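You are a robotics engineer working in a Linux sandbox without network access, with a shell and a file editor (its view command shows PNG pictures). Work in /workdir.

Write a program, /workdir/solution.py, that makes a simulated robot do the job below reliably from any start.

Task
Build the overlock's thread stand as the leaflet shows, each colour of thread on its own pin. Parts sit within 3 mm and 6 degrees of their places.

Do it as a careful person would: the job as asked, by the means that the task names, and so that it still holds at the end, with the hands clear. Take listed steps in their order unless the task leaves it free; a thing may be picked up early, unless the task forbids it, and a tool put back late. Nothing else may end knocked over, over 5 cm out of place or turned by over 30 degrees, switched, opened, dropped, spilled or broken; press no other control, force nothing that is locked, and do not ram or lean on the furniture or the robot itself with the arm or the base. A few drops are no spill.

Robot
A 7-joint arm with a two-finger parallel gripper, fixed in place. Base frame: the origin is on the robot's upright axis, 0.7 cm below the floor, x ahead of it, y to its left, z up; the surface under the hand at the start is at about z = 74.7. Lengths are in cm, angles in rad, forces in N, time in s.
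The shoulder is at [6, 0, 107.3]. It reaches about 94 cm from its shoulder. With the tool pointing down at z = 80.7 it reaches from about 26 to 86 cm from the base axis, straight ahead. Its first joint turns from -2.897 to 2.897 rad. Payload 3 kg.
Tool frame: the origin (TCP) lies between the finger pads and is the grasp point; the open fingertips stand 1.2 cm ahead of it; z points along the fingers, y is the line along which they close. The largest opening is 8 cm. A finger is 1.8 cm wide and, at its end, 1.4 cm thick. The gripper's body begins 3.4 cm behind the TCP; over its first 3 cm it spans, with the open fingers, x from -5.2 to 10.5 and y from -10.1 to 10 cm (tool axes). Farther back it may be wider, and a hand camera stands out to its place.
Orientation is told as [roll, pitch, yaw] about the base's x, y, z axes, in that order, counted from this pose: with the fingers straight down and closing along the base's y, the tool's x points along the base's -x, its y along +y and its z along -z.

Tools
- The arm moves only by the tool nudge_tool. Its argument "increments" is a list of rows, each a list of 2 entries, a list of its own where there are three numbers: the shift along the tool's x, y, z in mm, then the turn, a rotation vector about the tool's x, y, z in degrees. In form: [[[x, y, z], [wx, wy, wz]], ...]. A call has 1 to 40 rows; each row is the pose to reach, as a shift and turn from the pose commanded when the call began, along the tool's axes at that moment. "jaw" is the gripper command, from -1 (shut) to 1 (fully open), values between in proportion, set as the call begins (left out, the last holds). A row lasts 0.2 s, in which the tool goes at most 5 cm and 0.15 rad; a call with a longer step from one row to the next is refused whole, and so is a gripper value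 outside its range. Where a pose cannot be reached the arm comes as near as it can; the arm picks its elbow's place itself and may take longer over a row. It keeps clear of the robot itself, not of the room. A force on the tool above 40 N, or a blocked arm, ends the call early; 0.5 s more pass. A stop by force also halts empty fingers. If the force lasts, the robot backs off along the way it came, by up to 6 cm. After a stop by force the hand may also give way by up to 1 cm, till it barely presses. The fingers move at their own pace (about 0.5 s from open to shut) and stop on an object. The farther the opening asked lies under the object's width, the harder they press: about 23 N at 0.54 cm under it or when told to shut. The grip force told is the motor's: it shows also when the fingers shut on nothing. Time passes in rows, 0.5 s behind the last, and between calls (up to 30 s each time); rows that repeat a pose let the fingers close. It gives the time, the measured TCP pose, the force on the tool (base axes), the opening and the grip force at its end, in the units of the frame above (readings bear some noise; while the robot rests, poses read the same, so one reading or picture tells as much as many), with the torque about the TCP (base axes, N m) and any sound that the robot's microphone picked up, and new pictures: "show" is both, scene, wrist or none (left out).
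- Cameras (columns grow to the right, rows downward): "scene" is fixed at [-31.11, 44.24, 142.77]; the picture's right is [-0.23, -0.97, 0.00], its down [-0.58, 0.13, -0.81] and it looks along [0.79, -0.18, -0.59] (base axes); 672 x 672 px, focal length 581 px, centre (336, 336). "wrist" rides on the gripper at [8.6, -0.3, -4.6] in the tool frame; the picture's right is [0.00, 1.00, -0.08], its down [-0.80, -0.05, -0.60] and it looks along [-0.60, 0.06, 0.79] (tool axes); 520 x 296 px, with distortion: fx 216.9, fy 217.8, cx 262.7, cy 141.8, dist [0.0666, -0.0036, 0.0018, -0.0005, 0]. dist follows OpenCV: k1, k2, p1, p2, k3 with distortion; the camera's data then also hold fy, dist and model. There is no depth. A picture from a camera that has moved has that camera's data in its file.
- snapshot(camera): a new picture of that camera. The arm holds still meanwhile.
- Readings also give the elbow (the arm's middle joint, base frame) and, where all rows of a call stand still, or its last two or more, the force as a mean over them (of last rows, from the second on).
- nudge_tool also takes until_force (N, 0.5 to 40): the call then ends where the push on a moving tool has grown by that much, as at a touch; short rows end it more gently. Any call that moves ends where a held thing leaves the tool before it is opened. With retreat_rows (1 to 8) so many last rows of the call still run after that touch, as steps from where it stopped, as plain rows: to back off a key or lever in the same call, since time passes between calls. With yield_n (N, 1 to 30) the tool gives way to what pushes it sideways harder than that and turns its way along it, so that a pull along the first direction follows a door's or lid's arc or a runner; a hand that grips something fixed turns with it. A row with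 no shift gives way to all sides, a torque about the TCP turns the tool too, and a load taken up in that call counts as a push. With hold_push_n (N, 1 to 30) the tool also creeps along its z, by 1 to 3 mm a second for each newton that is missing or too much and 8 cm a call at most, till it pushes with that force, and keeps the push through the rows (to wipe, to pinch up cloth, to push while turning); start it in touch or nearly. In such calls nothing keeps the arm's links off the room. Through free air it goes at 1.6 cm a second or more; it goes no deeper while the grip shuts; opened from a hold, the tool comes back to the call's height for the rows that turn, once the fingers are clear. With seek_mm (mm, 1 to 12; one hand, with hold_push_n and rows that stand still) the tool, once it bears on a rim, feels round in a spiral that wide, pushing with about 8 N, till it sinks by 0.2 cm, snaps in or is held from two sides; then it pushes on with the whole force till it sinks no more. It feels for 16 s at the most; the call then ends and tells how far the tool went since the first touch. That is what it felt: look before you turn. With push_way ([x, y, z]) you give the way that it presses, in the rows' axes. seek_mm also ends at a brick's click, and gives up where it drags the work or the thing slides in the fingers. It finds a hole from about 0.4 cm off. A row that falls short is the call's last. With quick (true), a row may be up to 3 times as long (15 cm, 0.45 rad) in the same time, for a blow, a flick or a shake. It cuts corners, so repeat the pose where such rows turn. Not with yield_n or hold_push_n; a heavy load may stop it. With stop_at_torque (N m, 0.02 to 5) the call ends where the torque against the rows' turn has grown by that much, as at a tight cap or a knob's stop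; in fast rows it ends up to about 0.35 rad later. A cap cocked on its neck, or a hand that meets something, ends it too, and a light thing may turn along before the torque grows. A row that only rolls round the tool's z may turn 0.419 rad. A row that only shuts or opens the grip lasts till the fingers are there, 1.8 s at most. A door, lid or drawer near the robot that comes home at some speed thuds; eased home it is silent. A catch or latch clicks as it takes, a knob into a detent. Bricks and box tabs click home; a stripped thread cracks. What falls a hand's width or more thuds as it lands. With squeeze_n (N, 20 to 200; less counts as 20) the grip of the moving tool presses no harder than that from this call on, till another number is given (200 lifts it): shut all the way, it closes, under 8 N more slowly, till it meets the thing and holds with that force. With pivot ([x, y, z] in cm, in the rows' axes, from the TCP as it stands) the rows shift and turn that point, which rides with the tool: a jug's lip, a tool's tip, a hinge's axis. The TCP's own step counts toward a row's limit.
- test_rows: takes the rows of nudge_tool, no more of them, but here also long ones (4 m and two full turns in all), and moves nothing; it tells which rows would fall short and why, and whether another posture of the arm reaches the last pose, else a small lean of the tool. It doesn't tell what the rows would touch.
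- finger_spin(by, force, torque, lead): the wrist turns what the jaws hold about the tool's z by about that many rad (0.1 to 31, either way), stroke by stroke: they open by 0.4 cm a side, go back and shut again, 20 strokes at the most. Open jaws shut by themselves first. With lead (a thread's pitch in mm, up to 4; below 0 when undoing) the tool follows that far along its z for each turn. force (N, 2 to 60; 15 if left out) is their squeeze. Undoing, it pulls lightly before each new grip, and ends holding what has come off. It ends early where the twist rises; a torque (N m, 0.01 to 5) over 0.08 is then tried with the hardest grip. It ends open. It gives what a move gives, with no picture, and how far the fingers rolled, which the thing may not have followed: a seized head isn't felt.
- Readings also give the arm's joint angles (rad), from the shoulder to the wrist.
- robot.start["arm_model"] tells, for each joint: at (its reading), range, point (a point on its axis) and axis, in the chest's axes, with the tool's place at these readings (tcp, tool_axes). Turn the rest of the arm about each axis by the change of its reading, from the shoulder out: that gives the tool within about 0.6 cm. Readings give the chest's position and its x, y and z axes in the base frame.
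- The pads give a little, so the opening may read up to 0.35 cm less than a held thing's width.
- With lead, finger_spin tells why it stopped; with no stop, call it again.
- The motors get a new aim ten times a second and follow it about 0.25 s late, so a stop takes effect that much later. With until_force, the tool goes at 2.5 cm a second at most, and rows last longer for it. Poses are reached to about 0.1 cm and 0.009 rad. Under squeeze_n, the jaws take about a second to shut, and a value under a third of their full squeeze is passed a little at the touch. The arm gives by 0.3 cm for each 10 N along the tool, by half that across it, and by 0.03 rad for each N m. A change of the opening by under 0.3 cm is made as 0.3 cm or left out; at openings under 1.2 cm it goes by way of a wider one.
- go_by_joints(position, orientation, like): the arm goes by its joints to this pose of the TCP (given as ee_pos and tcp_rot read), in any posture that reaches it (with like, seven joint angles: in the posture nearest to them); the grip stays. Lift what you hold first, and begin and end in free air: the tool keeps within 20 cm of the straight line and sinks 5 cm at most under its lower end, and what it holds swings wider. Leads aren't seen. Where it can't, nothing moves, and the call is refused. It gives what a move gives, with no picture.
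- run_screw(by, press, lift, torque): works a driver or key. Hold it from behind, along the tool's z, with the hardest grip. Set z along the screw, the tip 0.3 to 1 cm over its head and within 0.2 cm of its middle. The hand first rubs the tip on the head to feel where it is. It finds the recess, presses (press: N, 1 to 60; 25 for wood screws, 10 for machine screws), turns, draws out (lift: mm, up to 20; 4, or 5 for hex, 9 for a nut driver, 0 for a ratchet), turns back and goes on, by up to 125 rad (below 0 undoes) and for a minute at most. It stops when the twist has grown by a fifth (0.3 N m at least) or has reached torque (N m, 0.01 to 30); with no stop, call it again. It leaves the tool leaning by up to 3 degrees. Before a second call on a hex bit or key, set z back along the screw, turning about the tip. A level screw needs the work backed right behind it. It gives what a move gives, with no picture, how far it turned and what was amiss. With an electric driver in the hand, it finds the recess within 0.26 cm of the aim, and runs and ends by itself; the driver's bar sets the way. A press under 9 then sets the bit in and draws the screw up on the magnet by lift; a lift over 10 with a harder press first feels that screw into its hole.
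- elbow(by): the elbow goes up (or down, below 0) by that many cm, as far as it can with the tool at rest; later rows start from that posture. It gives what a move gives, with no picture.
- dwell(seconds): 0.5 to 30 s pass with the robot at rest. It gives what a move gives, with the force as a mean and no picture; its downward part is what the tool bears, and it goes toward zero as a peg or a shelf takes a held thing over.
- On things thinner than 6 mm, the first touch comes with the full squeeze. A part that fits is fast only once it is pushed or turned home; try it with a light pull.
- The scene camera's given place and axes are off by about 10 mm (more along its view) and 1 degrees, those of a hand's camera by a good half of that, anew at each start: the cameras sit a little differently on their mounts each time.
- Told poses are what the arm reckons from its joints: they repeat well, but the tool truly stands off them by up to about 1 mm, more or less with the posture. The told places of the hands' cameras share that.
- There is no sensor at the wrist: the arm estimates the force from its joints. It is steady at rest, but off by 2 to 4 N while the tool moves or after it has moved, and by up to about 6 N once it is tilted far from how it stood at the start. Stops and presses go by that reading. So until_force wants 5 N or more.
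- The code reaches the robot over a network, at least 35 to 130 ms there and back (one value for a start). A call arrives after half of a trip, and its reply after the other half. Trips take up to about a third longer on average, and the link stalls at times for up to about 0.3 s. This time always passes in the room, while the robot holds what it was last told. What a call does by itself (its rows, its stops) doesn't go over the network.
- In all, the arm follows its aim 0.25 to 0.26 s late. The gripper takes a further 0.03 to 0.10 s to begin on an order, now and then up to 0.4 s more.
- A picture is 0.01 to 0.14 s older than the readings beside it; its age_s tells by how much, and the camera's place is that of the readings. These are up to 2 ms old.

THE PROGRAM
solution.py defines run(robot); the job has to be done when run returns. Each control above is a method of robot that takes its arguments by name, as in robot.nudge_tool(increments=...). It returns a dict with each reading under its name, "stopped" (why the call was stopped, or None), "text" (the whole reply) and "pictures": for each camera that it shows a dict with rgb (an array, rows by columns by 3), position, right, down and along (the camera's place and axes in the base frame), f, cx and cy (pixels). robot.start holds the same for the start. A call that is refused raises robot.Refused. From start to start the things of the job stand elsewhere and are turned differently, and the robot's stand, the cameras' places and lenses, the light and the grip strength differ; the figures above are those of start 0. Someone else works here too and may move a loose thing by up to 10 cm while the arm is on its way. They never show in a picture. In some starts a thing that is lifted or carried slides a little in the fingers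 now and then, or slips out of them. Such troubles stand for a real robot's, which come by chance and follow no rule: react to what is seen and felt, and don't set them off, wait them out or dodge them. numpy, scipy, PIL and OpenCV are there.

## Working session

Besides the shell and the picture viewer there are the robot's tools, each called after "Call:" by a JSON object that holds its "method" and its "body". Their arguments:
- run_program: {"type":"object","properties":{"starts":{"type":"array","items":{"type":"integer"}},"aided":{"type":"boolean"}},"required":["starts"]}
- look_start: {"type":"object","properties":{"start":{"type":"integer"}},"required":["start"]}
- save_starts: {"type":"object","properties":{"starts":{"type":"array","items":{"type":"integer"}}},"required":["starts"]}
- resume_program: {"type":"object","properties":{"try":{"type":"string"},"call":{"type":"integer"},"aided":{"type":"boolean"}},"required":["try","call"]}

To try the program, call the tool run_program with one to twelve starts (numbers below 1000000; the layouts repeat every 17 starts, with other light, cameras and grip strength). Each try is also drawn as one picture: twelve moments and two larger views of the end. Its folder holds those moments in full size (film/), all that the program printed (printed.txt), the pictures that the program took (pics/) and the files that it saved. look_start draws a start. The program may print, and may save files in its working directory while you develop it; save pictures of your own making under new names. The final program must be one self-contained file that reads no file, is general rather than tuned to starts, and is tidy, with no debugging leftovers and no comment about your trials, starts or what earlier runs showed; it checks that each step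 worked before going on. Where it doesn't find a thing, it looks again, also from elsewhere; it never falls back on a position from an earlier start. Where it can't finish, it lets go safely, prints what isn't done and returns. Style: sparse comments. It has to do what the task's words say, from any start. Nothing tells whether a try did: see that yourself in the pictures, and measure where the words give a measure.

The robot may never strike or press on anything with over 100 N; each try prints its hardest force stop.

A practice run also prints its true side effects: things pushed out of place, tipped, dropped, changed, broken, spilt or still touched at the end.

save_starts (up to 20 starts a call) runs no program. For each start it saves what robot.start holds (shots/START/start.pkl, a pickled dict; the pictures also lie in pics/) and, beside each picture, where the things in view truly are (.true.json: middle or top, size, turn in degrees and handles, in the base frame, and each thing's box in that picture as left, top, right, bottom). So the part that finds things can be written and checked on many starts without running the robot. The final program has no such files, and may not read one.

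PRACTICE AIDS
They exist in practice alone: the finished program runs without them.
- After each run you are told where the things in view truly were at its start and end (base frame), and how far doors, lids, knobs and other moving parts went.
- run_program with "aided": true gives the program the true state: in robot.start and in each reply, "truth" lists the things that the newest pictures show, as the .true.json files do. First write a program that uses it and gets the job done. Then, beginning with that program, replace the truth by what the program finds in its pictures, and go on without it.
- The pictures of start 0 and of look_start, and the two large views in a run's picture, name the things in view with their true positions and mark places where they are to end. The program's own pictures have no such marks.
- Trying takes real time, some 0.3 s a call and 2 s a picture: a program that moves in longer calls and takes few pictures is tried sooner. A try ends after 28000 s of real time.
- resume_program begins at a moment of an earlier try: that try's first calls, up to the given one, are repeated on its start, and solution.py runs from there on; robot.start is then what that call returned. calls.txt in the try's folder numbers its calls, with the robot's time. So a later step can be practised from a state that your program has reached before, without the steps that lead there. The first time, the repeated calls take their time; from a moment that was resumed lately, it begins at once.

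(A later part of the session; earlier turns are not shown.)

```bash
cd /workdir && cat src/a_head.py src/b_chain.py src/c_shapes.py src/d_dims.py
```

```text
"""Builds the overlock's thread stand as its leaflet shows. Lengths are in cm, angles in rad."""
import collections
import copy
import itertools

import cv2
import numpy as np
from scipy import ndimage
from scipy.spatial.transform import Rotation

UP = np.array([0.0, 0.0, 1.0])


class Trouble(Exception):
    """A step did not work."""


# ---------------------------------------------------------------- poses

def unit(v):
    return v / (np.linalg.norm(v, axis=-1, keepdims=True) + 1e-12)


def wrap(angle, period=2 * np.pi):
    return (angle + period / 2) % period - period / 2


def rigid(shift=(0, 0, 0), turn=(0, 0, 0)):
    pose = np.eye(4)
    pose[:3, :3] = cv2.Rodrigues(np.array(turn, float))[0]
    pose[:3, 3] = shift
    return pose


def upright(position, yaw=0.0):
    return rigid(position, (0, 0, yaw))


def inverse(pose):
    return np.linalg.inv(pose)


def carry(pose, points):
    return np.asarray(points, float) @ pose[:3, :3].T + pose[:3, 3]


def shifted(pose, shift):
    pose = pose.copy()
    pose[..., :3, 3] += shift
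    return pose


def yaw_of(pose):
    return np.arctan2(pose[..., 1, 0], pose[..., 0, 0])


def turn_between(a, b):
    """The rotation vector, in base axes, that takes pose a to pose b."""
    return Rotation.from_matrix(b[..., :3, :3] @ np.swapaxes(a[..., :3, :3], -1, -2)).as_rotvec()


def blend(a, b, share):
    pose = rigid(turn=turn_between(a, b) * share) @ a
    pose[:3, 3] = a[:3, 3] + share * (b[:3, 3] - a[:3, 3])
    return pose


def distance(a, b):
    return np.linalg.norm(a[..., :3, 3] - b[..., :3, 3], axis=-1)


def angle_between(a, b):
    return np.linalg.norm(turn_between(a, b), axis=-1)


def tool_pose(position, heading, tilt=0.0):
    """The camera's side faces the heading, and the fingers lean that way by the tilt."""
    return upright(position, heading) @ rigid(turn=(0, -tilt, 0)) @ np.diag([1.0, -1, -1, 1])


# ---------------------------------------------------------------- the arm

class Chain:
    """Kinematics for many postures at once."""

    def __init__(self, start):
        model = start["arm_model"]
        chest = np.eye(4)
        chest[:3, :3], chest[:3, 3] = np.transpose(start["chest axes"]), start["chest position"]
        self.at = np.array(model["at"])
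        self.low, self.high = np.transpose(model["range"])
        self.points = carry(chest, model["point"])
        self.axes = unit(np.array(model["axis"]) @ chest[:3, :3].T)
        turn = Rotation.from_matrix(np.transpose(model["tool_axes"])).as_rotvec()
        self.tool = chest @ rigid(model["tcp"], turn)
        self.shoulder = self.points[1]
        self.skews = np.cross(np.eye(3), self.axes[:, None])

    def forward(self, q):
        """The tool's poses, and the joints' points and axes."""
        pose = np.tile(np.eye(4), (len(q), 1, 1))
        points, axes = np.empty((2, len(q), 7, 3))
        for i, (point, axis, skew) in enumerate(zip(self.points, self.axes, self.skews)):
            points[:, i] = pose[:, :3, :3] @ point + pose[:, :3, 3]
            axes[:, i] = pose[:, :3, :3] @ axis
            angle = (q[:, i] - self.at[i])[:, None, None]
            step = np.tile(np.eye(4), (len(q), 1, 1))
            step[:, :3, :3] += np.sin(angle) * skew + (1 - np.cos(angle)) * (skew @ skew)
            step[:, :3, 3] = point - step[:, :3, :3] @ point
            pose = pose @ step
        return pose @ self.tool, points, axes

    def cramp(self, q):
        """How far each joint is into the last stretch of its range, with a sign."""
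        return np.maximum(q - self.high + 0.45, 0) - np.maximum(self.low + 0.45 - q, 0)

    def strain(self, q):
        return 0.5 * q[:, 2] ** 2 + 0.1 * q[:, 4] ** 2 + 6 * (self.cramp(q) ** 2).sum(1)

    def solve(self, q, goals, steps=8, easing=0):
        """Postures for the goals and which of them get there; the first steps also ease them."""
        q = np.array(q, float)
        for step in range(steps + easing + 1):
            pose, points, axes = self.forward(q)
            error = np.hstack([(goals[:, :3, 3] - pose[:, :3, 3]) / 50, turn_between(pose, goals)])
            if step == steps + easing:
                break
            jac = np.concatenate([np.cross(axes, pose[:, None, :3, 3] - points) / 50, axes], 2)
            wish = np.zeros_like(q)
            if step < easing:
                wish = -0.9 * self.cramp(q) - q * [0, 0, 0.25, 0, 0.05, 0, 0]
            rest = error - np.einsum("nj,njk->nk", wish, jac)
            gram = jac.transpose(0, 2, 1) @ jac + 2e-4 * np.eye(6)
            move = wish + (jac @ np.linalg.solve(gram, rest[..., None]))[..., 0]
            move /= np.maximum(1, np.abs(move).max(1, keepdims=True) / 0.35)
            q = np.clip(q + move, self.low + 0.06, self.high - 0.06)
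            q[:, 3] = np.maximum(q[:, 3], 0.6)
        return q, np.abs(error).max(1) < 1e-3

    def postures(self, goals):
        """An easy, elbow-up posture for each goal, and its strain (infinite if there is none)."""
        bearing = np.arctan2(*(goals[:, 1::-1, 3] - self.shoulder[1::-1]).T)
        middle = (self.low[6] + self.high[6]) / 2
        heading = np.arctan2(goals[:, 0, 1], -goals[:, 1, 1])
        seeds = np.tile([0, 0.4, 0, 1.8, 0, 0.8, 0], (len(goals), 1))
        seeds[:, 0] = bearing
        seeds[:, 6] = middle + wrap(bearing - heading - np.pi - middle)
        q, reached = self.solve(seeds, goals, easing=22)
        return q, np.where(reached, self.strain(q), np.inf)


# ---------------------------------------------------------------- the parts' shapes

class Solid:
    """A convex body between two similar outlines at two heights."""

    def __init__(self, lower, upper):
        self.lower, self.upper = lower, upper
        sides = unit(np.cross(np.roll(lower, -1, 0) - lower, upper - lower))
        self.normals = np.vstack([sides, -UP, UP])
        self.offsets = (self.normals * np.vstack([lower, lower[0], upper[0]])).sum(1)
        self.corners = np.vstack([lower, upper])
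        self.middle = self.corners.mean(0)
        self.radius = np.linalg.norm(self.corners - self.middle, axis=1).max()

    def hides(self, points, eye, swell=-0.03):
        slope = (eye - points) @ self.normals.T
        slope[np.abs(slope) < 1e-9] = 1e-9
        crossing = (self.offsets + swell - points @ self.normals.T) / slope
        enter = np.where(slope < 0, crossing, 0).max(1, initial=0)
        return enter < np.where(slope > 0, crossing, 1).min(1, initial=1)

    def surface(self):
        """Points on its sides and top."""
        gap = np.clip(np.ptp(self.corners, axis=0).min() / 6, 1.1, 2.5)

        def spread(a, b):
            return np.linspace(a, b, int(np.linalg.norm(b - a, axis=-1).max() / gap) + 2)

        if len(self.lower) > 4:
            every = 1 if np.ptp(self.lower[:, 0]) > 2 else 4
            return spread(self.lower[::every], self.upper[::every]).reshape(-1, 3)
        faces = [self.upper] + [(self.lower[i - 1], self.lower[i], self.upper[i], self.upper[i - 1]) for i in range(4)]
        points = np.vstack([spread(*ends) for a, b, c, d in faces for ends in spread(np.array([a, d]), np.array([b, c]))])
        return np.unique(points.round(3), axis=0)


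def circle(radius, z, x=0.0, y=0.0, count=16):
    angle = np.arange(count) * 2 * np.pi / count
    return np.column_stack([x + radius * np.cos(angle), y + radius * np.sin(angle), np.full(count, z)])


def oblong(length, width, z, x=0.0, y=0.0):
    return np.array([[-1, -1, 0], [1, -1, 0], [1, 1, 0], [-1, 1, 0]]) * [length / 2, width / 2, 0] + [x, y, z]


def box(length, width, z0, z1, x=0.0, y=0.0):
    return Solid(oblong(length, width, z0, x, y), oblong(length, width, z1, x, y))


def taper(r0, z0, r1, z1, x=0.0, y=0.0):
    return Solid(circle(r0, z0, x, y), circle(r1, z1, x, y))


# A point on an edge: the way into its face, that face's normal, the normal of a face that must
# be turned away, whether its face is lighter (1) or darker (-1) than what lies beyond, its rounding.
EDGE = np.dtype([("point", float, 3), ("tangent", float, 3), ("inward", float, 3),
                 ("face", float, 3), ("back", float, 3), ("shade", float), ("radius", float)])


EDGE = np.dtype(EDGE.descr + [("group", int)])  # DEV
def edge(points, inward, face, shade=0, back=(0, 0, 0)):
    rows = np.zeros(len(points), EDGE)
    rows["point"], rows["inward"], rows["face"] = points, inward, face
    rows["tangent"] = np.cross(rows["inward"], rows["face"])
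    rows["back"], rows["shade"] = back, shade
    rows["group"] = 99  # DEV
    return rows


def between(a, b, gap):
    count = max(3, int(np.linalg.norm(b - a) / gap))
    return a + (b - a) * np.linspace(0, 1, count + 2)[1:-1, None]


def round_edge(radius, z, shade, count, x=0.0, y=0.0, hole=False):
    points = circle(radius, z, x, y, count)
    return edge(points, unit([x, y, z] - points) * (-1 if hole else 1), UP, shade)


def brink(points, outward, below, above, shade=0):
    """A level edge, where it is part of the outline; its two faces look up by these many degrees."""
    a, b = (outward * np.cos(angle) + UP * np.sin(angle) for angle in np.radians([below, above]))
    return np.hstack([edge(points, unit(np.cross(face, np.cross(face, back))), face, shade, back)
                      for face, back in ((a, b), (b, a))])


def round_brink(radius, z, below, above, shade, count):
    return brink(circle(radius, z, count=count), circle(1, 0, count=count), below, above, shade)


def square_edge(corners, shade, gap, sides=range(4), hole=False):
    pairs = [(corners[i], corners[(i + 1) % 4]) for i in sides]
    return np.hstack([edge(between(a, b, gap), np.cross(UP, unit(b - a)) * (-1 if hole else 1), UP, shade)
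                      for a, b in pairs])


def slab_edges(length, width, top, radius, gap):
    """The rounded top edges of a dark slab: its far outline, and where its near sides turn dark."""
    rows = []
    corners = oblong(length - 2 * radius, width - 2 * radius, top - radius)
    for a, b in zip(corners, np.roll(corners, -1, 0)):
        out = np.cross(unit(b - a), UP)
        near = between(a, b, 2 * gap) + radius * (0.15 * out + 0.75 * UP)
        rows += [edge(near, -out, UP, 1, -out), edge(between(a, b, gap), -out, UP, -1, out)]
        rows[-1]["radius"] = radius
    return np.hstack(rows)


def post_edges(width, z0, z1, gap, x=0.0, y=0.0):
    """The upright edges of a square post, where they are part of its outline."""
    rows = []
    for sx, sy in itertools.product((-1, 1), repeat=2):
        foot = np.array([x + sx * width / 2, y + sy * width / 2, z0])
        a, b = np.array([sx, 0, 0]), np.array([0, sy, 0])
        points = between(foot, foot + UP * (z1 - z0), gap)
        rows += [edge(points, -b, a, back=b), edge(points, -a, b, back=a)]
    return np.hstack(rows)


ROUND = 24
Grip = collections.namedtuple("Grip", "point heading width cost")


class Shape:
    """A kind of part at its nominal size, standing on z = 0; it looks the same in so many turns."""

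    def __init__(self, name, tones, solids, edges, flanks=(), turns=1, grips=(), topples=()):
        self.name, self.tones, self.solids, self.flanks = name, tones, solids, flanks
        self.turns, self.grips = turns, grips
        self.spins = np.array([upright((0, 0, 0), 2 * np.pi * k / turns) for k in range(turns)])
        self.edges = np.hstack(edges)
        self.edges["group"] = np.hstack([np.full(len(e), i) for i, e in enumerate(edges)])  # DEV
        self.cloud = np.vstack([solid.surface() for solid in solids])
        self.height = self.cloud[:, 2].max()
        rests = [rigid(turn=(0, np.radians(angle), 0)) for angle in (0, *topples)]
        self.rests = [shifted(rest, -UP * carry(rest, self.cloud)[:, 2].min()) for rest in rests]

    def outline(self, eye):
        """The edges that face an eye, with the outlines of the round flanks."""
        sight = unit(eye - self.edges["point"])
        facing = (sight * self.edges["face"]).sum(1) > 0.1
        edges = self.edges.copy()
        across = unit(np.cross(sight, edges["tangent"]))
        edges["point"] -= across * (np.sign((across * edges["inward"]).sum(1)) * edges["radius"])[:, None]
        rows = [edges[facing & ((sight * edges["back"]).sum(1) <= 0)]]
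        for r0, z0, r1, z1, x, y, shade, count in self.flanks:
            slope = (r1 - r0) / (z1 - z0)
            cosine = (r0 + slope * (eye[2] - z0)) / (np.hypot(eye[0] - x, eye[1] - y) + 1e-9)
            for side in (-1, 1) if abs(cosine) < 0.8 else ():
                angle = np.arctan2(eye[1] - y, eye[0] - x) + side * np.arccos(cosine)
                out = np.array([np.cos(angle), np.sin(angle), 0])
                points = between(out * r0 + [x, y, z0], out * r1 + [x, y, z1], (z1 - z0) / count)
                rows.append(edge(points, -out, UP, shade))
                rows[-1]["tangent"] = unit(points[-1] - points[0])
        return np.hstack(rows)



PLATE_TOP, PIN_TOP, SOCKET_TOP = 1.3, 8.4, 4.2
PINS = [(x, -1.85) for x in (-11.7, -3.9, 3.9, 11.7)]
SOCKET = (0.0, 3.93)
STEM = SOCKET[1] - PINS[0][1]
DISH_FLOOR, MAST_SHOULDER, MAST_TOP, BLOCK_FLOOR = 0.4, 19.2, 21.2, 0.8

# A tone is the lightness, redness and blueness of a thing against the table, on a log scale.
THREADS = {"yellow": (-0.55, 0.42, -0.85), "red": (-1.05, 1.25, 0.25),
           "blue": (-1.1, -0.2, 0.55), "white": (0.0, 0.09, 0.04)}

BASE = Shape(
    "base", {None: (-0.33, 0.015, 0.06)},
    [box(31.6, 11.4, 0, PLATE_TOP), box(2.6, 2.6, PLATE_TOP, SOCKET_TOP, *SOCKET)]
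    + [taper(0.35, PLATE_TOP, 0.35, PIN_TOP, *pin) for pin in PINS],
    [slab_edges(31.7, 11.5, PLATE_TOP, 0.3, 0.7),
     square_edge(oblong(2.6, 2.6, SOCKET_TOP, *SOCKET), 0, 0.4),
     square_edge(oblong(1.56, 1.56, SOCKET_TOP, *SOCKET), 1, 0.25, hole=True)],
    [(0.35, PLATE_TOP + 0.4, 0.35, PIN_TOP - 0.5, *pin, 0, 10) for pin in PINS])
DISH = Shape(
    "dish", {None: (0.5, 0.09, 0.06)},
    [taper(2.9, 0, 2.9, 1.0)],
    [round_edge(2.91, 1.02, 1, 36), round_edge(2.62, 1.0, 1, 36, hole=True),
     round_edge(0.42, DISH_FLOOR, 1, 12, hole=True), round_brink(2.84, 0, -90, 0, 0, 24)],
    turns=ROUND, grips=[Grip((0, 0, 1.0), 0, 5.75, 0)])
ADAPTER = Shape(
    "adapter", {None: (-1.4, 0.06, 0.07)},
    [taper(1.4, 0, 1.12, 4.0)],
    [round_edge(0.43, 4.0, 1, 20, hole=True),
     round_brink(1.35, 0, -90, 4, -1, 14), round_brink(1.05, 3.88, 4, 90, -1, 14)],
    [(1.43, 0, 1.16, 4.0, 0, 0, -1, 12)],
    turns=ROUND, grips=[Grip((0, 0, 3.9), 0, 2.4, 0), Grip((0, 0, 2.8), 0, 2.6, 1)], topples=[94])
CONE = Shape(
    "cone", THREADS,
    [taper(1.75, 0, 1.2, 9.5), taper(1.9, 0.7, 2.4, 1.5), taper(2.4, 1.5, 1.9, 8.2)],
    [round_edge(1.26, 9.5, 1, 24), round_edge(0.92, 9.5, 1, 24, hole=True),
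     round_brink(2.34, 1.36, -32, 4, 0, 24), round_brink(1.75, 0, -90, 4, 0, 20)],
    [(2.4, 1.5, 1.9, 8.2, 0, 0, 0, 16)],
    turns=ROUND, grips=[Grip((0, 0, 7.3), 0, 4.0, 0), Grip((0, 0, 5.0), 0, 4.3, 1)], topples=[94])
MAST = Shape(
    "mast", {None: (-0.55, 0.06, -0.04)},
    [box(1.4, 1.4, 0, MAST_SHOULDER), box(0.9, 0.9, MAST_SHOULDER, MAST_TOP)],
    [post_edges(1.36, 0, MAST_SHOULDER, 0.6), post_edges(0.87, MAST_SHOULDER, MAST_TOP, 0.3),
     square_edge(oblong(1.36, 1.36, MAST_SHOULDER), 0, 0.3),
     square_edge(oblong(0.87, 0.87, MAST_TOP), 0, 0.2)],
    turns=4, grips=[Grip((0, 0, 18.7), 0, 1.4, 0), Grip((0, 0, 14.0), 0, 1.4, 1)], topples=[90])
GUIDE = Shape(
    "guide arm", {None: (0.12, 0.05, 0.12)},
    [box(25.6, 1.6, 0, 1.0, 0, -STEM), box(1.2, STEM, 0, 1.0, 0, -STEM / 2), box(2.2, 2.2, 0, 2.0)],
    [square_edge(oblong(25.6, 1.6, 1.0, 0, -STEM), 0, 0.9, (0, 2)),
     square_edge(oblong(25.6, 1.6, 1.0, 0, -STEM), 0, 0.4, (1, 3)),
     square_edge(oblong(1.13, 3.8, 1.0, 0, -3.0), 0, 0.5, (1, 3)),
     square_edge(oblong(2.15, 2.15, 2.0), 0, 0.4),
     square_edge(oblong(1.04, 1.04, 2.0), 1, 0.25, hole=True)]
    + [round_edge(0.3, 1.12, 1, 8, x, -STEM, hole=True) for x, _ in PINS],
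    grips=[Grip((0, y, 1.0), side * np.pi / 2, width, cost)
           for y, width, cost in ((0, 2.2, 0), (-3.3, 1.2, 2)) for side in (-1, 1)]
    + [Grip((x, -STEM, 1.0), heading, 1.6, 4) for x in (-2, 2) for heading in (0, np.pi)])
BLOCK = Shape(
    "mast's block", {None: (-0.3, 0.23, -0.18)},
    [box(7, 7, 0, 2.8)], [square_edge(oblong(6.95, 6.95, 2.8), 0, 0.6)], turns=4)

# The leaflet's page: x runs along its lines and y up its slope.
PAGE = rigid((0, -9.8, 0), (np.radians(60), 0, 0))
PAGE_CORNERS = carry(PAGE, oblong(41.6, 29.85, 0, 0, 15.45))
PAGE_CONES = np.array([[(x + 1.93 * i, y - 0.43 * i, 0) for i in range(4)] for x, y in ((11.8, 21.2), (1.8, 7.25))])
LEAFLET = Shape(
    "leaflet", {None: (0.35, 0.09, 0.06)},
    [Solid(oblong(41.6, 19.4, 0, 0, -0.15), oblong(41.6, 0.4, 26.3, 0, 5.5))],
    [edge(between(a, b, 1.5), np.cross(PAGE[:3, 2], unit(b - a)), PAGE[:3, 2] * side)
     for i, (a, b) in enumerate(zip(PAGE_CORNERS, np.roll(PAGE_CORNERS, -1, 0))) for side in (1, -1) if i or side > 0]
    + [edge(between(a, b, 1.5), np.cross(UP, unit(b - a)), UP, 0, PAGE[:3, 2])
       for a, b in itertools.pairwise(oblong(41.6, 12, 0.3, 0, 3.55)[[1, 2, 3, 0]])])
```

```bash
cd /workdir && cat src/e_view.py src/f_find.py
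```

```text
class Part:
    """A thing in the room: its shape, size and where it is believed to be."""

    def __init__(self, shape, pose, scale=1.0, colour=None):
        self.shape, self.pose, self.scale, self.colour = shape, pose, scale, colour

    def __str__(self):
        return f"{self.colour} {self.shape.name}" if self.colour else self.shape.name

    def at(self, pose):
        return Part(self.shape, pose, self.scale, self.colour)

    def world(self, points):
        return carry(self.pose, np.asarray(points) * self.scale)

    def local(self, points):
        return carry(inverse(self.pose), points) / self.scale

    def middle(self):
        return self.world(UP * self.shape.height / 2)

    def contains(self, points):
        points = self.local(points)
        return np.any([(points @ solid.normals.T < solid.offsets).all(1) for solid in self.shape.solids], 0)

    def hides(self, points, eye, own=False):
        points, eye = self.local(points), self.local(eye)
        hidden, sight = np.zeros(len(points), bool), unit(points - eye)
        for solid in self.shape.solids[own:]:
            toward = solid.middle - eye
            if toward @ toward - (sight @ toward).max() ** 2 < solid.radius ** 2:
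                hidden |= solid.hides(points, eye, -0.05 * own)
        return hidden


# ---------------------------------------------------------------- seeing

OPPONENT = np.array([[0.3, 0.5, 0.2], [1.6, -1.6, 0.0], [-0.5, -0.5, 1.0]], np.float32)
TONE = np.array([[0.3, 0.5, 0.2], [1, -1, 0], [0, -1, 1]], np.float32)


def sample(image, pixels):
    flat = np.float32(pixels).reshape(-1, 2)
    grid = np.resize(flat, (len(flat) // 512 + 1, 512, 2))
    values = cv2.remap(image, grid, None, cv2.INTER_LINEAR, borderMode=cv2.BORDER_REPLICATE)
    return values.reshape(-1, *image.shape[2:])[:len(flat)].reshape(*pixels.shape[:-1], *image.shape[2:])


class View:
    """A picture; `mount` is the correction of its camera's told place, shared by all its views."""

    def __init__(self, picture, mount, tool, opening):
        self.rgb = np.float32(picture["rgb"])
        self.contrast = cv2.GaussianBlur(self.rgb ** 2, (0, 0), 0.6) @ OPPONENT.T
        self.tones = np.log(cv2.GaussianBlur(self.rgb, (0, 0), 0.9) + 6) @ TONE.T
        axes = np.column_stack([picture["right"], picture["down"], picture["along"]])
        self.told = rigid(picture["position"], Rotation.from_matrix(axes).as_rotvec())
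        self.focal = np.array([picture["f"], picture.get("fy", picture["f"])])
        self.centre = np.array([picture["cx"], picture["cy"]]) - 0.5
        self.dist = picture.get("dist", np.zeros(5))
        self.mount, self.tool, self.fingers, self.load = mount, tool, fingers(opening), None

    @property
    def pose(self):
        return self.told @ self.mount

    @property
    def eye(self):
        return self.pose[:3, 3]

    def project(self, points):
        local = carry(inverse(self.pose), points)
        depth = np.maximum(local[..., 2], 1e-3)
        x, y = local[..., 0] / depth, local[..., 1] / depth
        k1, k2, p1, p2, k3 = self.dist
        r2 = np.minimum(x * x + y * y, 2.6)
        gain = 1 + r2 * (k1 + r2 * (k2 + r2 * k3)) + 2 * np.clip(p1 * y + p2 * x, -0.02, 0.02)
        return np.stack([x * gain + p2 * r2, y * gain + p1 * r2], -1) * self.focal + self.centre

    def shows(self, points, border=4):
        """Which points are in the picture, and not behind a finger or the hand's load."""
        pixels = self.project(points)
        seen = ((pixels > border) & (pixels < np.array(self.rgb.shape[1::-1]) - 1 - border)).all(-1)
        back = inverse(self.tool)
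        for finger in self.fingers:
            seen[seen] = ~finger.hides(carry(back, points[seen]), carry(back, self.eye), 0.12)
        if self.load and seen.any():
            seen[seen] = ~self.load.hides(points[seen], self.eye)
        return seen


def fingers(opening):
    return [Solid(oblong(2.1, 2.9, -4.0, 0, side * (opening / 2 + 1.55)),
                  oblong(1.8, 1.4, 1.2, 0, side * (opening / 2 + 0.7))) for side in (-1, 1)]


class Sighting:
    """The edges of a part as measured in one view, within `reach` pixels of where they should be."""

    STEP = 0.5

    def __init__(self, part, view, others=(), reach=2.0, slide=0):
        self.part, self.view = part, view
        edges = part.shape.outline(part.local(view.eye))
        points = part.world(edges["point"])
        seen = view.shows(points)
        for other in {part, *others}:
            if seen.any():
                seen[seen] = ~other.hides(points[seen], view.eye, other is part)
        self.share = seen.mean() if len(seen) else 0.0
        edges, points = edges[seen], points[seen]
        self.edges = edges
        pixels = view.project(points)
        along = unit(view.project(part.world(edges["point"] + 0.01 * edges["tangent"])) - pixels)
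        inward = view.project(part.world(edges["point"] + 0.01 * edges["inward"])) - pixels
        self.normals = along[:, ::-1] * [1, -1]
        self.normals *= -np.sign((self.normals * inward).sum(1, keepdims=True))
        self.targets, self.weights = pixels, np.zeros(len(edges))
        if len(edges) < 6:
            return
        span = int((reach + 1.5 * slide) / self.STEP) + 2
        offsets = np.arange(-span, span + 1) * self.STEP
        strength = self.strength(pixels, along, offsets)
        offsets = offsets[1:-1]
        expected = self.slid(strength, offsets, slide) if slide else np.zeros(len(edges))
        found, peak = self.peaks(strength, offsets, expected, reach)
        self.targets = pixels + self.normals * found[:, None]
        self.weights = peak ** 2 / (1 + peak ** 2)

    def strength(self, pixels, along, offsets):
        """How strong an edge of the right shading is at each offset; 1 is a faint one."""
        lines = pixels[:, None] + self.normals[:, None] * offsets[:, None]
        profile = np.mean([sample(self.view.contrast, lines + along[:, None] * t) for t in (-1, 0, 1)], 0)
        fall = (profile[:, :-2] - profile[:, 2:]) / (2 * self.STEP)
        shade = self.edges["shade"][:, None]
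        strength = np.where(shade == 0, np.linalg.norm(fall, axis=2), np.maximum(shade * fall[..., 0], 0))
        level = np.sqrt(profile[..., 0].mean(1, keepdims=True)) + 1
        return strength / (level * (4.0 + 0.05 * level))

    def slid(self, strength, offsets, slide):
        """The offsets that go with the best shift of the whole outline."""
        steps = np.arange(-slide, slide + 0.1, self.STEP * (1 + slide // 8))
        shifts = np.stack(np.meshgrid(steps, steps), -1).reshape(-1, 2)
        moved = shifts @ self.normals.T
        index = np.rint((moved - offsets[0]) / self.STEP).astype(int)
        score = (strength / (3 + strength))[np.arange(len(strength)), index].mean(1)
        return moved[np.argmax(score * (1 - 0.1 * (shifts ** 2).sum(1) / slide ** 2))]

    def peaks(self, strength, offsets, expected, reach):
        left, middle, right = strength[:, :-2], strength[:, 1:-1], strength[:, 2:]
        away = (offsets[1:-1] - expected[:, None]) / reach
        score = np.sqrt(middle) * np.exp(-away ** 2) * ((middle > left) & (middle >= right) & (abs(away) <= 1))
        best = np.arange(len(score)), score.argmax(1)
        bend = np.minimum(left[best] + right[best] - 2 * middle[best], -1e-6)
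        fine = np.clip((left[best] - right[best]) / (2 * bend), -1, 1)
        return offsets[1:-1][best[1]] + fine * self.STEP, middle[best] * (score[best] > 0)

    def misses(self):
        pixels = self.view.project(self.part.world(self.edges["point"]))
        return ((self.targets - pixels) * self.normals).sum(1)

    def agreement(self):
        return self.weights * np.exp(-(self.misses() / 0.9) ** 2)

    def equations(self, tolerance):
        """The edge points, and the weighted misses with their change as a point moves."""
        points = self.part.world(self.edges["point"])
        moved = self.view.project(points[:, None] + 0.01 * np.eye(3)) - self.view.project(points)[:, None]
        misses = self.misses()
        weights = np.sqrt(self.weights) / (1 + (misses / tolerance) ** 2) / 0.7
        return points, (moved * self.normals[:, None]).sum(2) * weights[:, None] / 0.01, misses * weights


def by_twist(points, slopes, frame):
    """Turns slopes by the points' shifts into slopes by a shift and turn in the frame's own axes."""
    axes = frame[:3, :3]
    return np.hstack([slopes @ axes, np.cross(points - frame[:3, 3], slopes) @ axes])


def by_growth(points, slopes, part):
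    return ((points - part.pose[:3, 3]) * slopes).sum(1)


ON_TABLE = (2, 2, 0, 0, 0, 0.3, 0)


def fit(part, views, others=(), freedom=ON_TABLE, frame=None, slide=0):
    """Moves the part onto its edges in the views and tells how well they agree, from 0 to 1.

    `freedom` is how far it may be expected to shift and turn along the axes of `frame`, and to grow."""
    frame = upright(part.pose[:3, 3]) if frame is None else frame
    grip = inverse(frame) @ part.pose
    total, stiffness = np.zeros(7), 1 / np.maximum(freedom, 1e-5) ** 2
    if part.shape.turns == ROUND and abs(grip[2, 2]) > 0.9:
        stiffness[5] = 1e10
    for reach in (3.0, 2.5, 2.0, 1.5):
        sightings = [Sighting(part, view, others, reach, slide) for view in views]
        for tolerance in (reach + slide, 0.7 * reach + slide / 3, 0.7 * reach):
            normal, pull = np.diag(stiffness), -stiffness * total
            for sighting in sightings:
                points, slopes, misses = sighting.equations(tolerance)
                rows = np.column_stack([by_twist(points, slopes, frame), by_growth(points, slopes, part)])
                normal, pull = normal + rows.T @ rows, pull + rows.T @ misses
            step = np.linalg.solve(normal, pull)
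            total += step
            frame = frame @ rigid(step[:3], step[3:6])
            part.pose, part.scale = frame @ grip, part.scale * (1 + step[6])
        slide = slide // 3
    return agreement(sightings)


def agreement(sightings):
    values = np.hstack([[]] + [sighting.agreement() for sighting in sightings])
    return values.sum() / max(len(values), 12)


def calibrate(parts, views, slide=0, rounds=(3.0, 2.0, 1.5)):
    """Fits the hand camera's mount, the table's height, the parts' size and their places together."""
    mount, first_view = views[0].mount, 8 + 3 * len(parts)
    spread = np.hstack([[0.6] * 3, [0.02] * 3, 2, 0.1]
                       + [[2, 2, 1e-5 if part.shape.turns == ROUND else 0.3] for part in parts]
                       + [[0.03] * 3 + [0.0008] * 3] * len(views))
    total = np.zeros(len(spread))
    for reach in rounds:
        sightings = [(i, k, Sighting(part, view, parts, reach, slide))
                     for i, part in enumerate(parts) for k, view in enumerate(views)]
        sightings = [entry for entry in sightings if entry[2].share > 0.4]
        for tolerance in np.array([2 + slide, 1 + slide / 2, 0.7, 0.7]) * reach:
            total[first_view:] = 0
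            normal, pull = np.diag(1 / spread ** 2), -total / spread ** 2
            for i, k, sighting in sightings:
                points, slopes, misses = sighting.equations(tolerance)
                camera = -by_twist(points, slopes, views[k].pose)
                place = by_twist(points, slopes, upright(parts[i].pose[:3, 3]))
                growth = by_growth(points, slopes, parts[i])
                rows = np.column_stack([camera, place[:, 2], growth, place[:, [0, 1, 5]], camera])
                index = np.r_[:8, 8 + 3 * i + np.arange(3), first_view + 6 * k + np.arange(6)]
                normal[np.ix_(index, index)] += rows.T @ rows
                pull[index] += rows.T @ misses
            step = np.linalg.solve(normal, pull)
            total += step
            mount[:] = mount @ rigid(step[:3], step[3:6])
            for part, (x, y, yaw) in zip(parts, step[8:first_view].reshape(-1, 3)):
                part.pose = shifted(part.pose @ upright((0, 0, 0), yaw), (x, y, step[6]))
                part.scale *= 1 + step[7]
        slide = 0
    return sightings, total  # DEV



# ---------------------------------------------------------------- finding

SURE = 0.33


def table_hue(views, centre):
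    """The commonest hue round a point of the table."""
    points = centre + np.mgrid[-25:25, -25:25, 0:1].reshape(3, -1).T
    hues = np.vstack([sample(view.tones, view.project(points))[view.shows(points), 1:] for view in views])
    hue = np.median(hues, 0)
    for _ in range(10):
        weights = np.exp(-((hues - hue) ** 2).sum(1) / 0.04 ** 2) + 1e-9
        hue = weights @ hues / weights.sum()
    return hue


def relative_tones(view, hue):
    bare = np.linalg.norm(view.tones[..., 1:] - hue, axis=-1) < 0.03
    light = np.median(view.tones[..., 0][bare] if bare.mean() > 0.02 else view.tones[..., 0])
    return view.tones - np.float32([light, *hue])


def nearness(tones, tone):
    hue_spread = 0.05 + 0.35 * np.hypot(*tone[1:]) + 0.1 * max(-tone[0] - 0.5, 0)
    return np.exp(-(((tones - tone) / [0.4 + 0.1 * abs(tone[0]), hue_spread, hue_spread]) ** 2).sum(-1))


def likeness(tones, tone):
    """From 0 to 1: how much the tones are this tone, and not the table's."""
    near = nearness(tones, tone)
    return np.nan_to_num(near / (near + nearness(tones, (0, 0, 0)) + 0.1))


class Survey:
    """Views of a square of the table, laid over each other as seen from above."""

    CELL = 0.4

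    def __init__(self, views, hue, centre, reach):
        steps = np.arange(-reach, reach, self.CELL)
        self.grid = centre + np.stack(np.meshgrid(steps, steps, 0), -1)[:, :, 0]
        self.views, self.tones, self.layers = views, [relative_tones(view, hue) for view in views], {}
        bare = np.nan_to_num(nearness(self.stack(0), (0, 0, 0)))
        self.bare = np.float32(ndimage.gaussian_filter(bare, (0, 1, 1)).max(0))

    def stack(self, height):
        points, stack = self.grid + UP * height, []
        for view, tones in zip(self.views, self.tones):
            stack.append(np.where(view.shows(points)[..., None], sample(tones, view.project(points)), np.nan))
        return np.array(stack)

    def layer(self, height):
        """The middle one of the views' tones at a height over the table."""
        height = round(height)
        if height not in self.layers:
            stack = np.sort(self.stack(height), 0)
            count = np.isfinite(stack).sum(0, keepdims=True)
            self.layers[height] = sum(np.take_along_axis(stack, i, 0)[0] for i in ((count - 1) // 2, count // 2)) / 2
        return self.layers[height]

    def stencils(self, outlines):
        """Weights for the mean inside some convex outlines, and for the mean round them."""
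        half = int(max(np.abs(points[:, :2]).max() for points in outlines) / self.CELL) + 7
        inside = np.zeros((2 * half + 1,) * 2, np.uint8)
        for points in outlines:
            cv2.fillConvexPoly(inside, cv2.convexHull(np.int32(16 * (points[:, :2] / self.CELL + half))), 1, shift=4)
        away = cv2.distanceTransform(1 - inside, cv2.DIST_L2, 3) * self.CELL
        return [np.float32(mask) / mask.sum() for mask in (inside, (away > 0.5) & (away < 2.2))]

    def search(self, part, yaws, count, solids=None):
        """Copies of a part that rests at the origin, at the likeliest places and turns, with their scores."""
        solids = solids or part.shape.solids
        height = part.world(solids[0].middle)[2]
        like = np.float32(likeness(self.layer(height), part.shape.tones[part.colour]))
        best, best_yaw = np.zeros((2, *like.shape))
        for yaw in yaws:
            turned = part.at(upright((0, 0, 0), yaw) @ part.pose)
            inside, around = self.stencils([turned.world(solid.corners) for solid in solids])
            score = cv2.filter2D(like, -1, inside - around, borderType=cv2.BORDER_CONSTANT)
            score *= np.clip(cv2.filter2D(self.bare, -1, around, borderType=cv2.BORDER_CONSTANT) / 0.4, 0, 1)
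            best_yaw[score > best] = yaw
            best = np.maximum(best, score)
        peaks = np.argwhere((best == ndimage.maximum_filter(best, 9)) & (best > 0.12))
        peaks = sorted(map(tuple, peaks), key=lambda peak: -best[peak])[:count]
        return [(best[peak], part.at(upright(self.grid[peak], best_yaw[peak]) @ part.pose)) for peak in peaks]


def best_views(part, views, count=5):
    """The nearest views that show most of a part."""
    points = part.world(part.shape.cloud[::7])
    worth = [view.shows(points).mean() ** 2 / np.linalg.norm(view.eye - part.middle()) for view in views]
    return [views[i] for i in np.argsort(worth)[::-1][:count] if worth[i] > 0.2 * max(worth)]


def read_leaflet(leaflet, views):
    """The threads from the first pin to the last, or None if the two drawings don't plainly agree."""
    inks = np.array([tone[1:] for tone in THREADS.values()]) - THREADS["white"][1:]
    orders = np.array(list(itertools.permutations(range(4))))
    shifts = np.mgrid[-0.8:0.81:0.2, -0.8:0.81:0.2, 0:1].reshape(3, -1).T
    votes = np.zeros((len(PAGE_CONES), len(orders)))
    for view, (k, cones) in itertools.product(views, enumerate(PAGE_CONES)):
        spots = leaflet.world(carry(PAGE, cones + shifts[:, None]))
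        paper = leaflet.world(carry(PAGE, cones.mean(0) + 6 * shifts))
        if not view.shows(spots).all() or carry(inverse(PAGE), leaflet.local(view.eye))[2] < 5:
            continue
        tones = sample(view.tones, view.project(spots)) - np.median(sample(view.tones, view.project(paper)), 0)
        depth = np.clip(np.linalg.norm(tones[..., 1:], axis=-1, keepdims=True) / 0.3, 0, 1)
        match = depth * np.clip(unit(tones[..., 1:]) @ unit(inks).T, 0, 1) ** 4
        match[..., list(THREADS).index("white")] = 1 - depth[..., 0]
        scores = match[:, np.arange(4), orders].min(2).max(0)
        votes[k, scores.argmax()] += scores.max() * (scores.max() > 0.5)
    winners = set(votes.argmax(1))
    if len(winners) == 1 and (votes.max(1) > 0.7 * votes.sum(1)).all():
        return [list(THREADS)[i] for i in orders[winners.pop()]]
    return None


def overlap(part, others):
    """Whether a part would share its room with another."""
    core = part.world([solid.middle + 0.5 * (corner - solid.middle)
                       for solid in part.shape.solids for corner in solid.corners[::3]])
    return any(other.contains(core).any() or part.contains(other.middle()[None]).any() for other in others)


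def colour_match(part, views, hue, others=()):
    """From 0 to 1: how much of the part's body has its colour in the views."""
    solid = max(part.shape.solids, key=lambda solid: np.ptp(solid.corners, axis=0).prod())
    points = part.world(solid.middle + 0.7 * (solid.surface() - solid.middle))
    values = [[]]
    for view in views:
        seen = points[view.shows(points)]
        for other in others:
            seen = seen[~other.hides(seen, view.eye)] if len(seen) and other is not part else seen
        if len(seen):
            values.append(likeness(sample(relative_tones(view, hue), view.project(seen)), part.shape.tones[part.colour]))
    values = np.hstack(values)
    return values.sum() / max(len(values), 10)


class Bench:
    """What is known of the table and the things on it."""

    REACH = 72

    def __init__(self, views, centre):
        self.hue, self.centre, self.parts = table_hue(views, centre), centre.copy(), []
        survey = Survey(views, self.hue, centre, self.REACH)
        bases = [match for scale in (0.9, 0.95, 1.0, 1.05, 1.1) for match in
                 survey.search(Part(BASE, np.eye(4), scale), np.arange(0, np.pi, 0.07), 1, BASE.solids[:1])]
        if not bases:
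            raise Trouble("the base is not to be seen")
        base = max(bases, key=lambda match: match[0])[1]
        marks = [base] + [part for shape in (DISH, ADAPTER) for score, part in
                          survey.search(Part(shape, np.eye(4), base.scale), [0], 4) if score > 0.5]
        for slide in (8, 4):
            self.calibrate(marks, views, slide)

    @property
    def table(self):
        return self.centre[2]

    def calibrate(self, marks, views, slide):
        calibrate(marks, views, slide)
        self.centre[2], self.scale = marks[0].pose[2, 3], marks[0].scale

    def survey(self, views, around=None, reach=REACH):
        return Survey(views, self.hue, self.centre if around is None else np.append(around[:2], self.table), reach)

    def all(self, shape):
        return [part for part in self.parts if part.shape is shape]

    def credit(self, part, views, **options):
        """Fits a part and tells how well the views bear it out; over SURE it is there."""
        edges = fit(part, views, self.parts, **options)
        return edges * (1 if part.shape is MAST else min(colour_match(part, views, self.hue, self.parts) / 0.55, 1))

    def find(self, survey, shape, colour=None, count=1, rests=1):
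        """Adds the likeliest parts of a kind that are not known yet, and gives them."""
        matches, found = [], []
        for rest in shape.rests[:rests]:
            turns = shape.turns if abs(rest[2, 2]) > 0.9 else 1
            yaws = [0] if turns == ROUND else np.arange(0, 2 * np.pi / turns, 2 / np.ptp(shape.cloud, axis=0).max())
            for score, part in survey.search(Part(shape, rigid(rest[:3, 3] * (self.scale - 1)) @ rest, self.scale, colour),
                                             yaws, count + 4):
                about = upright(part.middle() if turns == 1 and shape is not GUIDE else part.pose[:3, 3])
                for yaw in (0, np.pi) if turns == 1 else (0,):
                    guess = part.at(about @ upright((0, 0, 0), yaw) @ inverse(about) @ part.pose)
                    matches.append((self.credit(guess, best_views(guess, survey.views), slide=6), score, guess))
        for credit, score, part in sorted(matches, key=lambda match: -match[0] * match[1]):
            if len(found) < count and credit > SURE and score > 0.25 and not overlap(part, self.parts):
                trace("found", part, part.pose[:3, 3], round(credit, 2), round(score, 2), "lying" * bool(part.pose[2, 2] < .9))  # DEV
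                self.parts.append(part)
                found.append(part)
        return found

    def find_mast(self, views):
        for block in self.all(BLOCK):
            mast = Part(MAST, shifted(block.pose, UP * BLOCK_FLOOR * self.scale), self.scale)
            if self.credit(mast, best_views(mast, views), freedom=(0.1, 0.1, 0, 0, 0, 0.05, 0)) > SURE:
                self.parts.append(mast)
                return [mast]
        return []

    def find_leaflets(self, survey, facing):
        """Adds the leaflets, by the edge that they turn to the robot."""
        matches = []
        yaws = facing + np.arange(-0.9, 0.9, 0.04)
        for _, front in survey.search(Part(LEAFLET, np.eye(4)), yaws, 8, [box(41.6, 4, 0, 0.4, 0, 2)]):
            for scale, yaw in itertools.product((0.95, 1.05), (0, np.pi)):
                leaflet = Part(LEAFLET, front.pose @ upright((0, 9.5 * scale, 0), yaw), scale)
                views = best_views(leaflet, survey.views, 6)
                matches.append((fit(leaflet, views, self.parts, (3, 3, 0, 0, 0, 0.1, 0.02), slide=14), leaflet))
        for credit, leaflet in sorted(matches, key=lambda match: -match[0]):
            if credit > 0.45 and abs(leaflet.scale - 1) < 0.15 and not overlap(leaflet, self.parts):
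                trace("leaflet", leaflet.pose[:3, 3], round(np.degrees(yaw_of(leaflet.pose))), round(leaflet.scale, 3), round(credit, 2))  # DEV
                self.parts.append(leaflet)

    def take_stock(self, views, facing):
        """Finds everything afresh, and tells what is missing."""
        self.parts, missing = [], []
        survey = self.survey(views)
        for shape, count in ((BASE, 1), (GUIDE, 1), (BLOCK, 1), (MAST, 1), (DISH, 4), (ADAPTER, 4), (CONE, 1)):
            for colour in shape.tones:
                found = self.find_mast(views) if shape is MAST else self.find(survey, shape, colour, count)
                if len(found) < count:
                    found += self.find(survey, shape, colour, count - len(found), len(shape.rests))
                missing += [Part(shape, None, self.scale, colour)] * (count - len(found))
        self.find_leaflets(survey, facing)
        inside = ndimage.distance_transform_edt(ndimage.binary_fill_holes(survey.bare > 0.5)) * survey.CELL
        self.spots = survey.grid[::5, ::5][inside[::5, ::5] > 7]
        return missing
```

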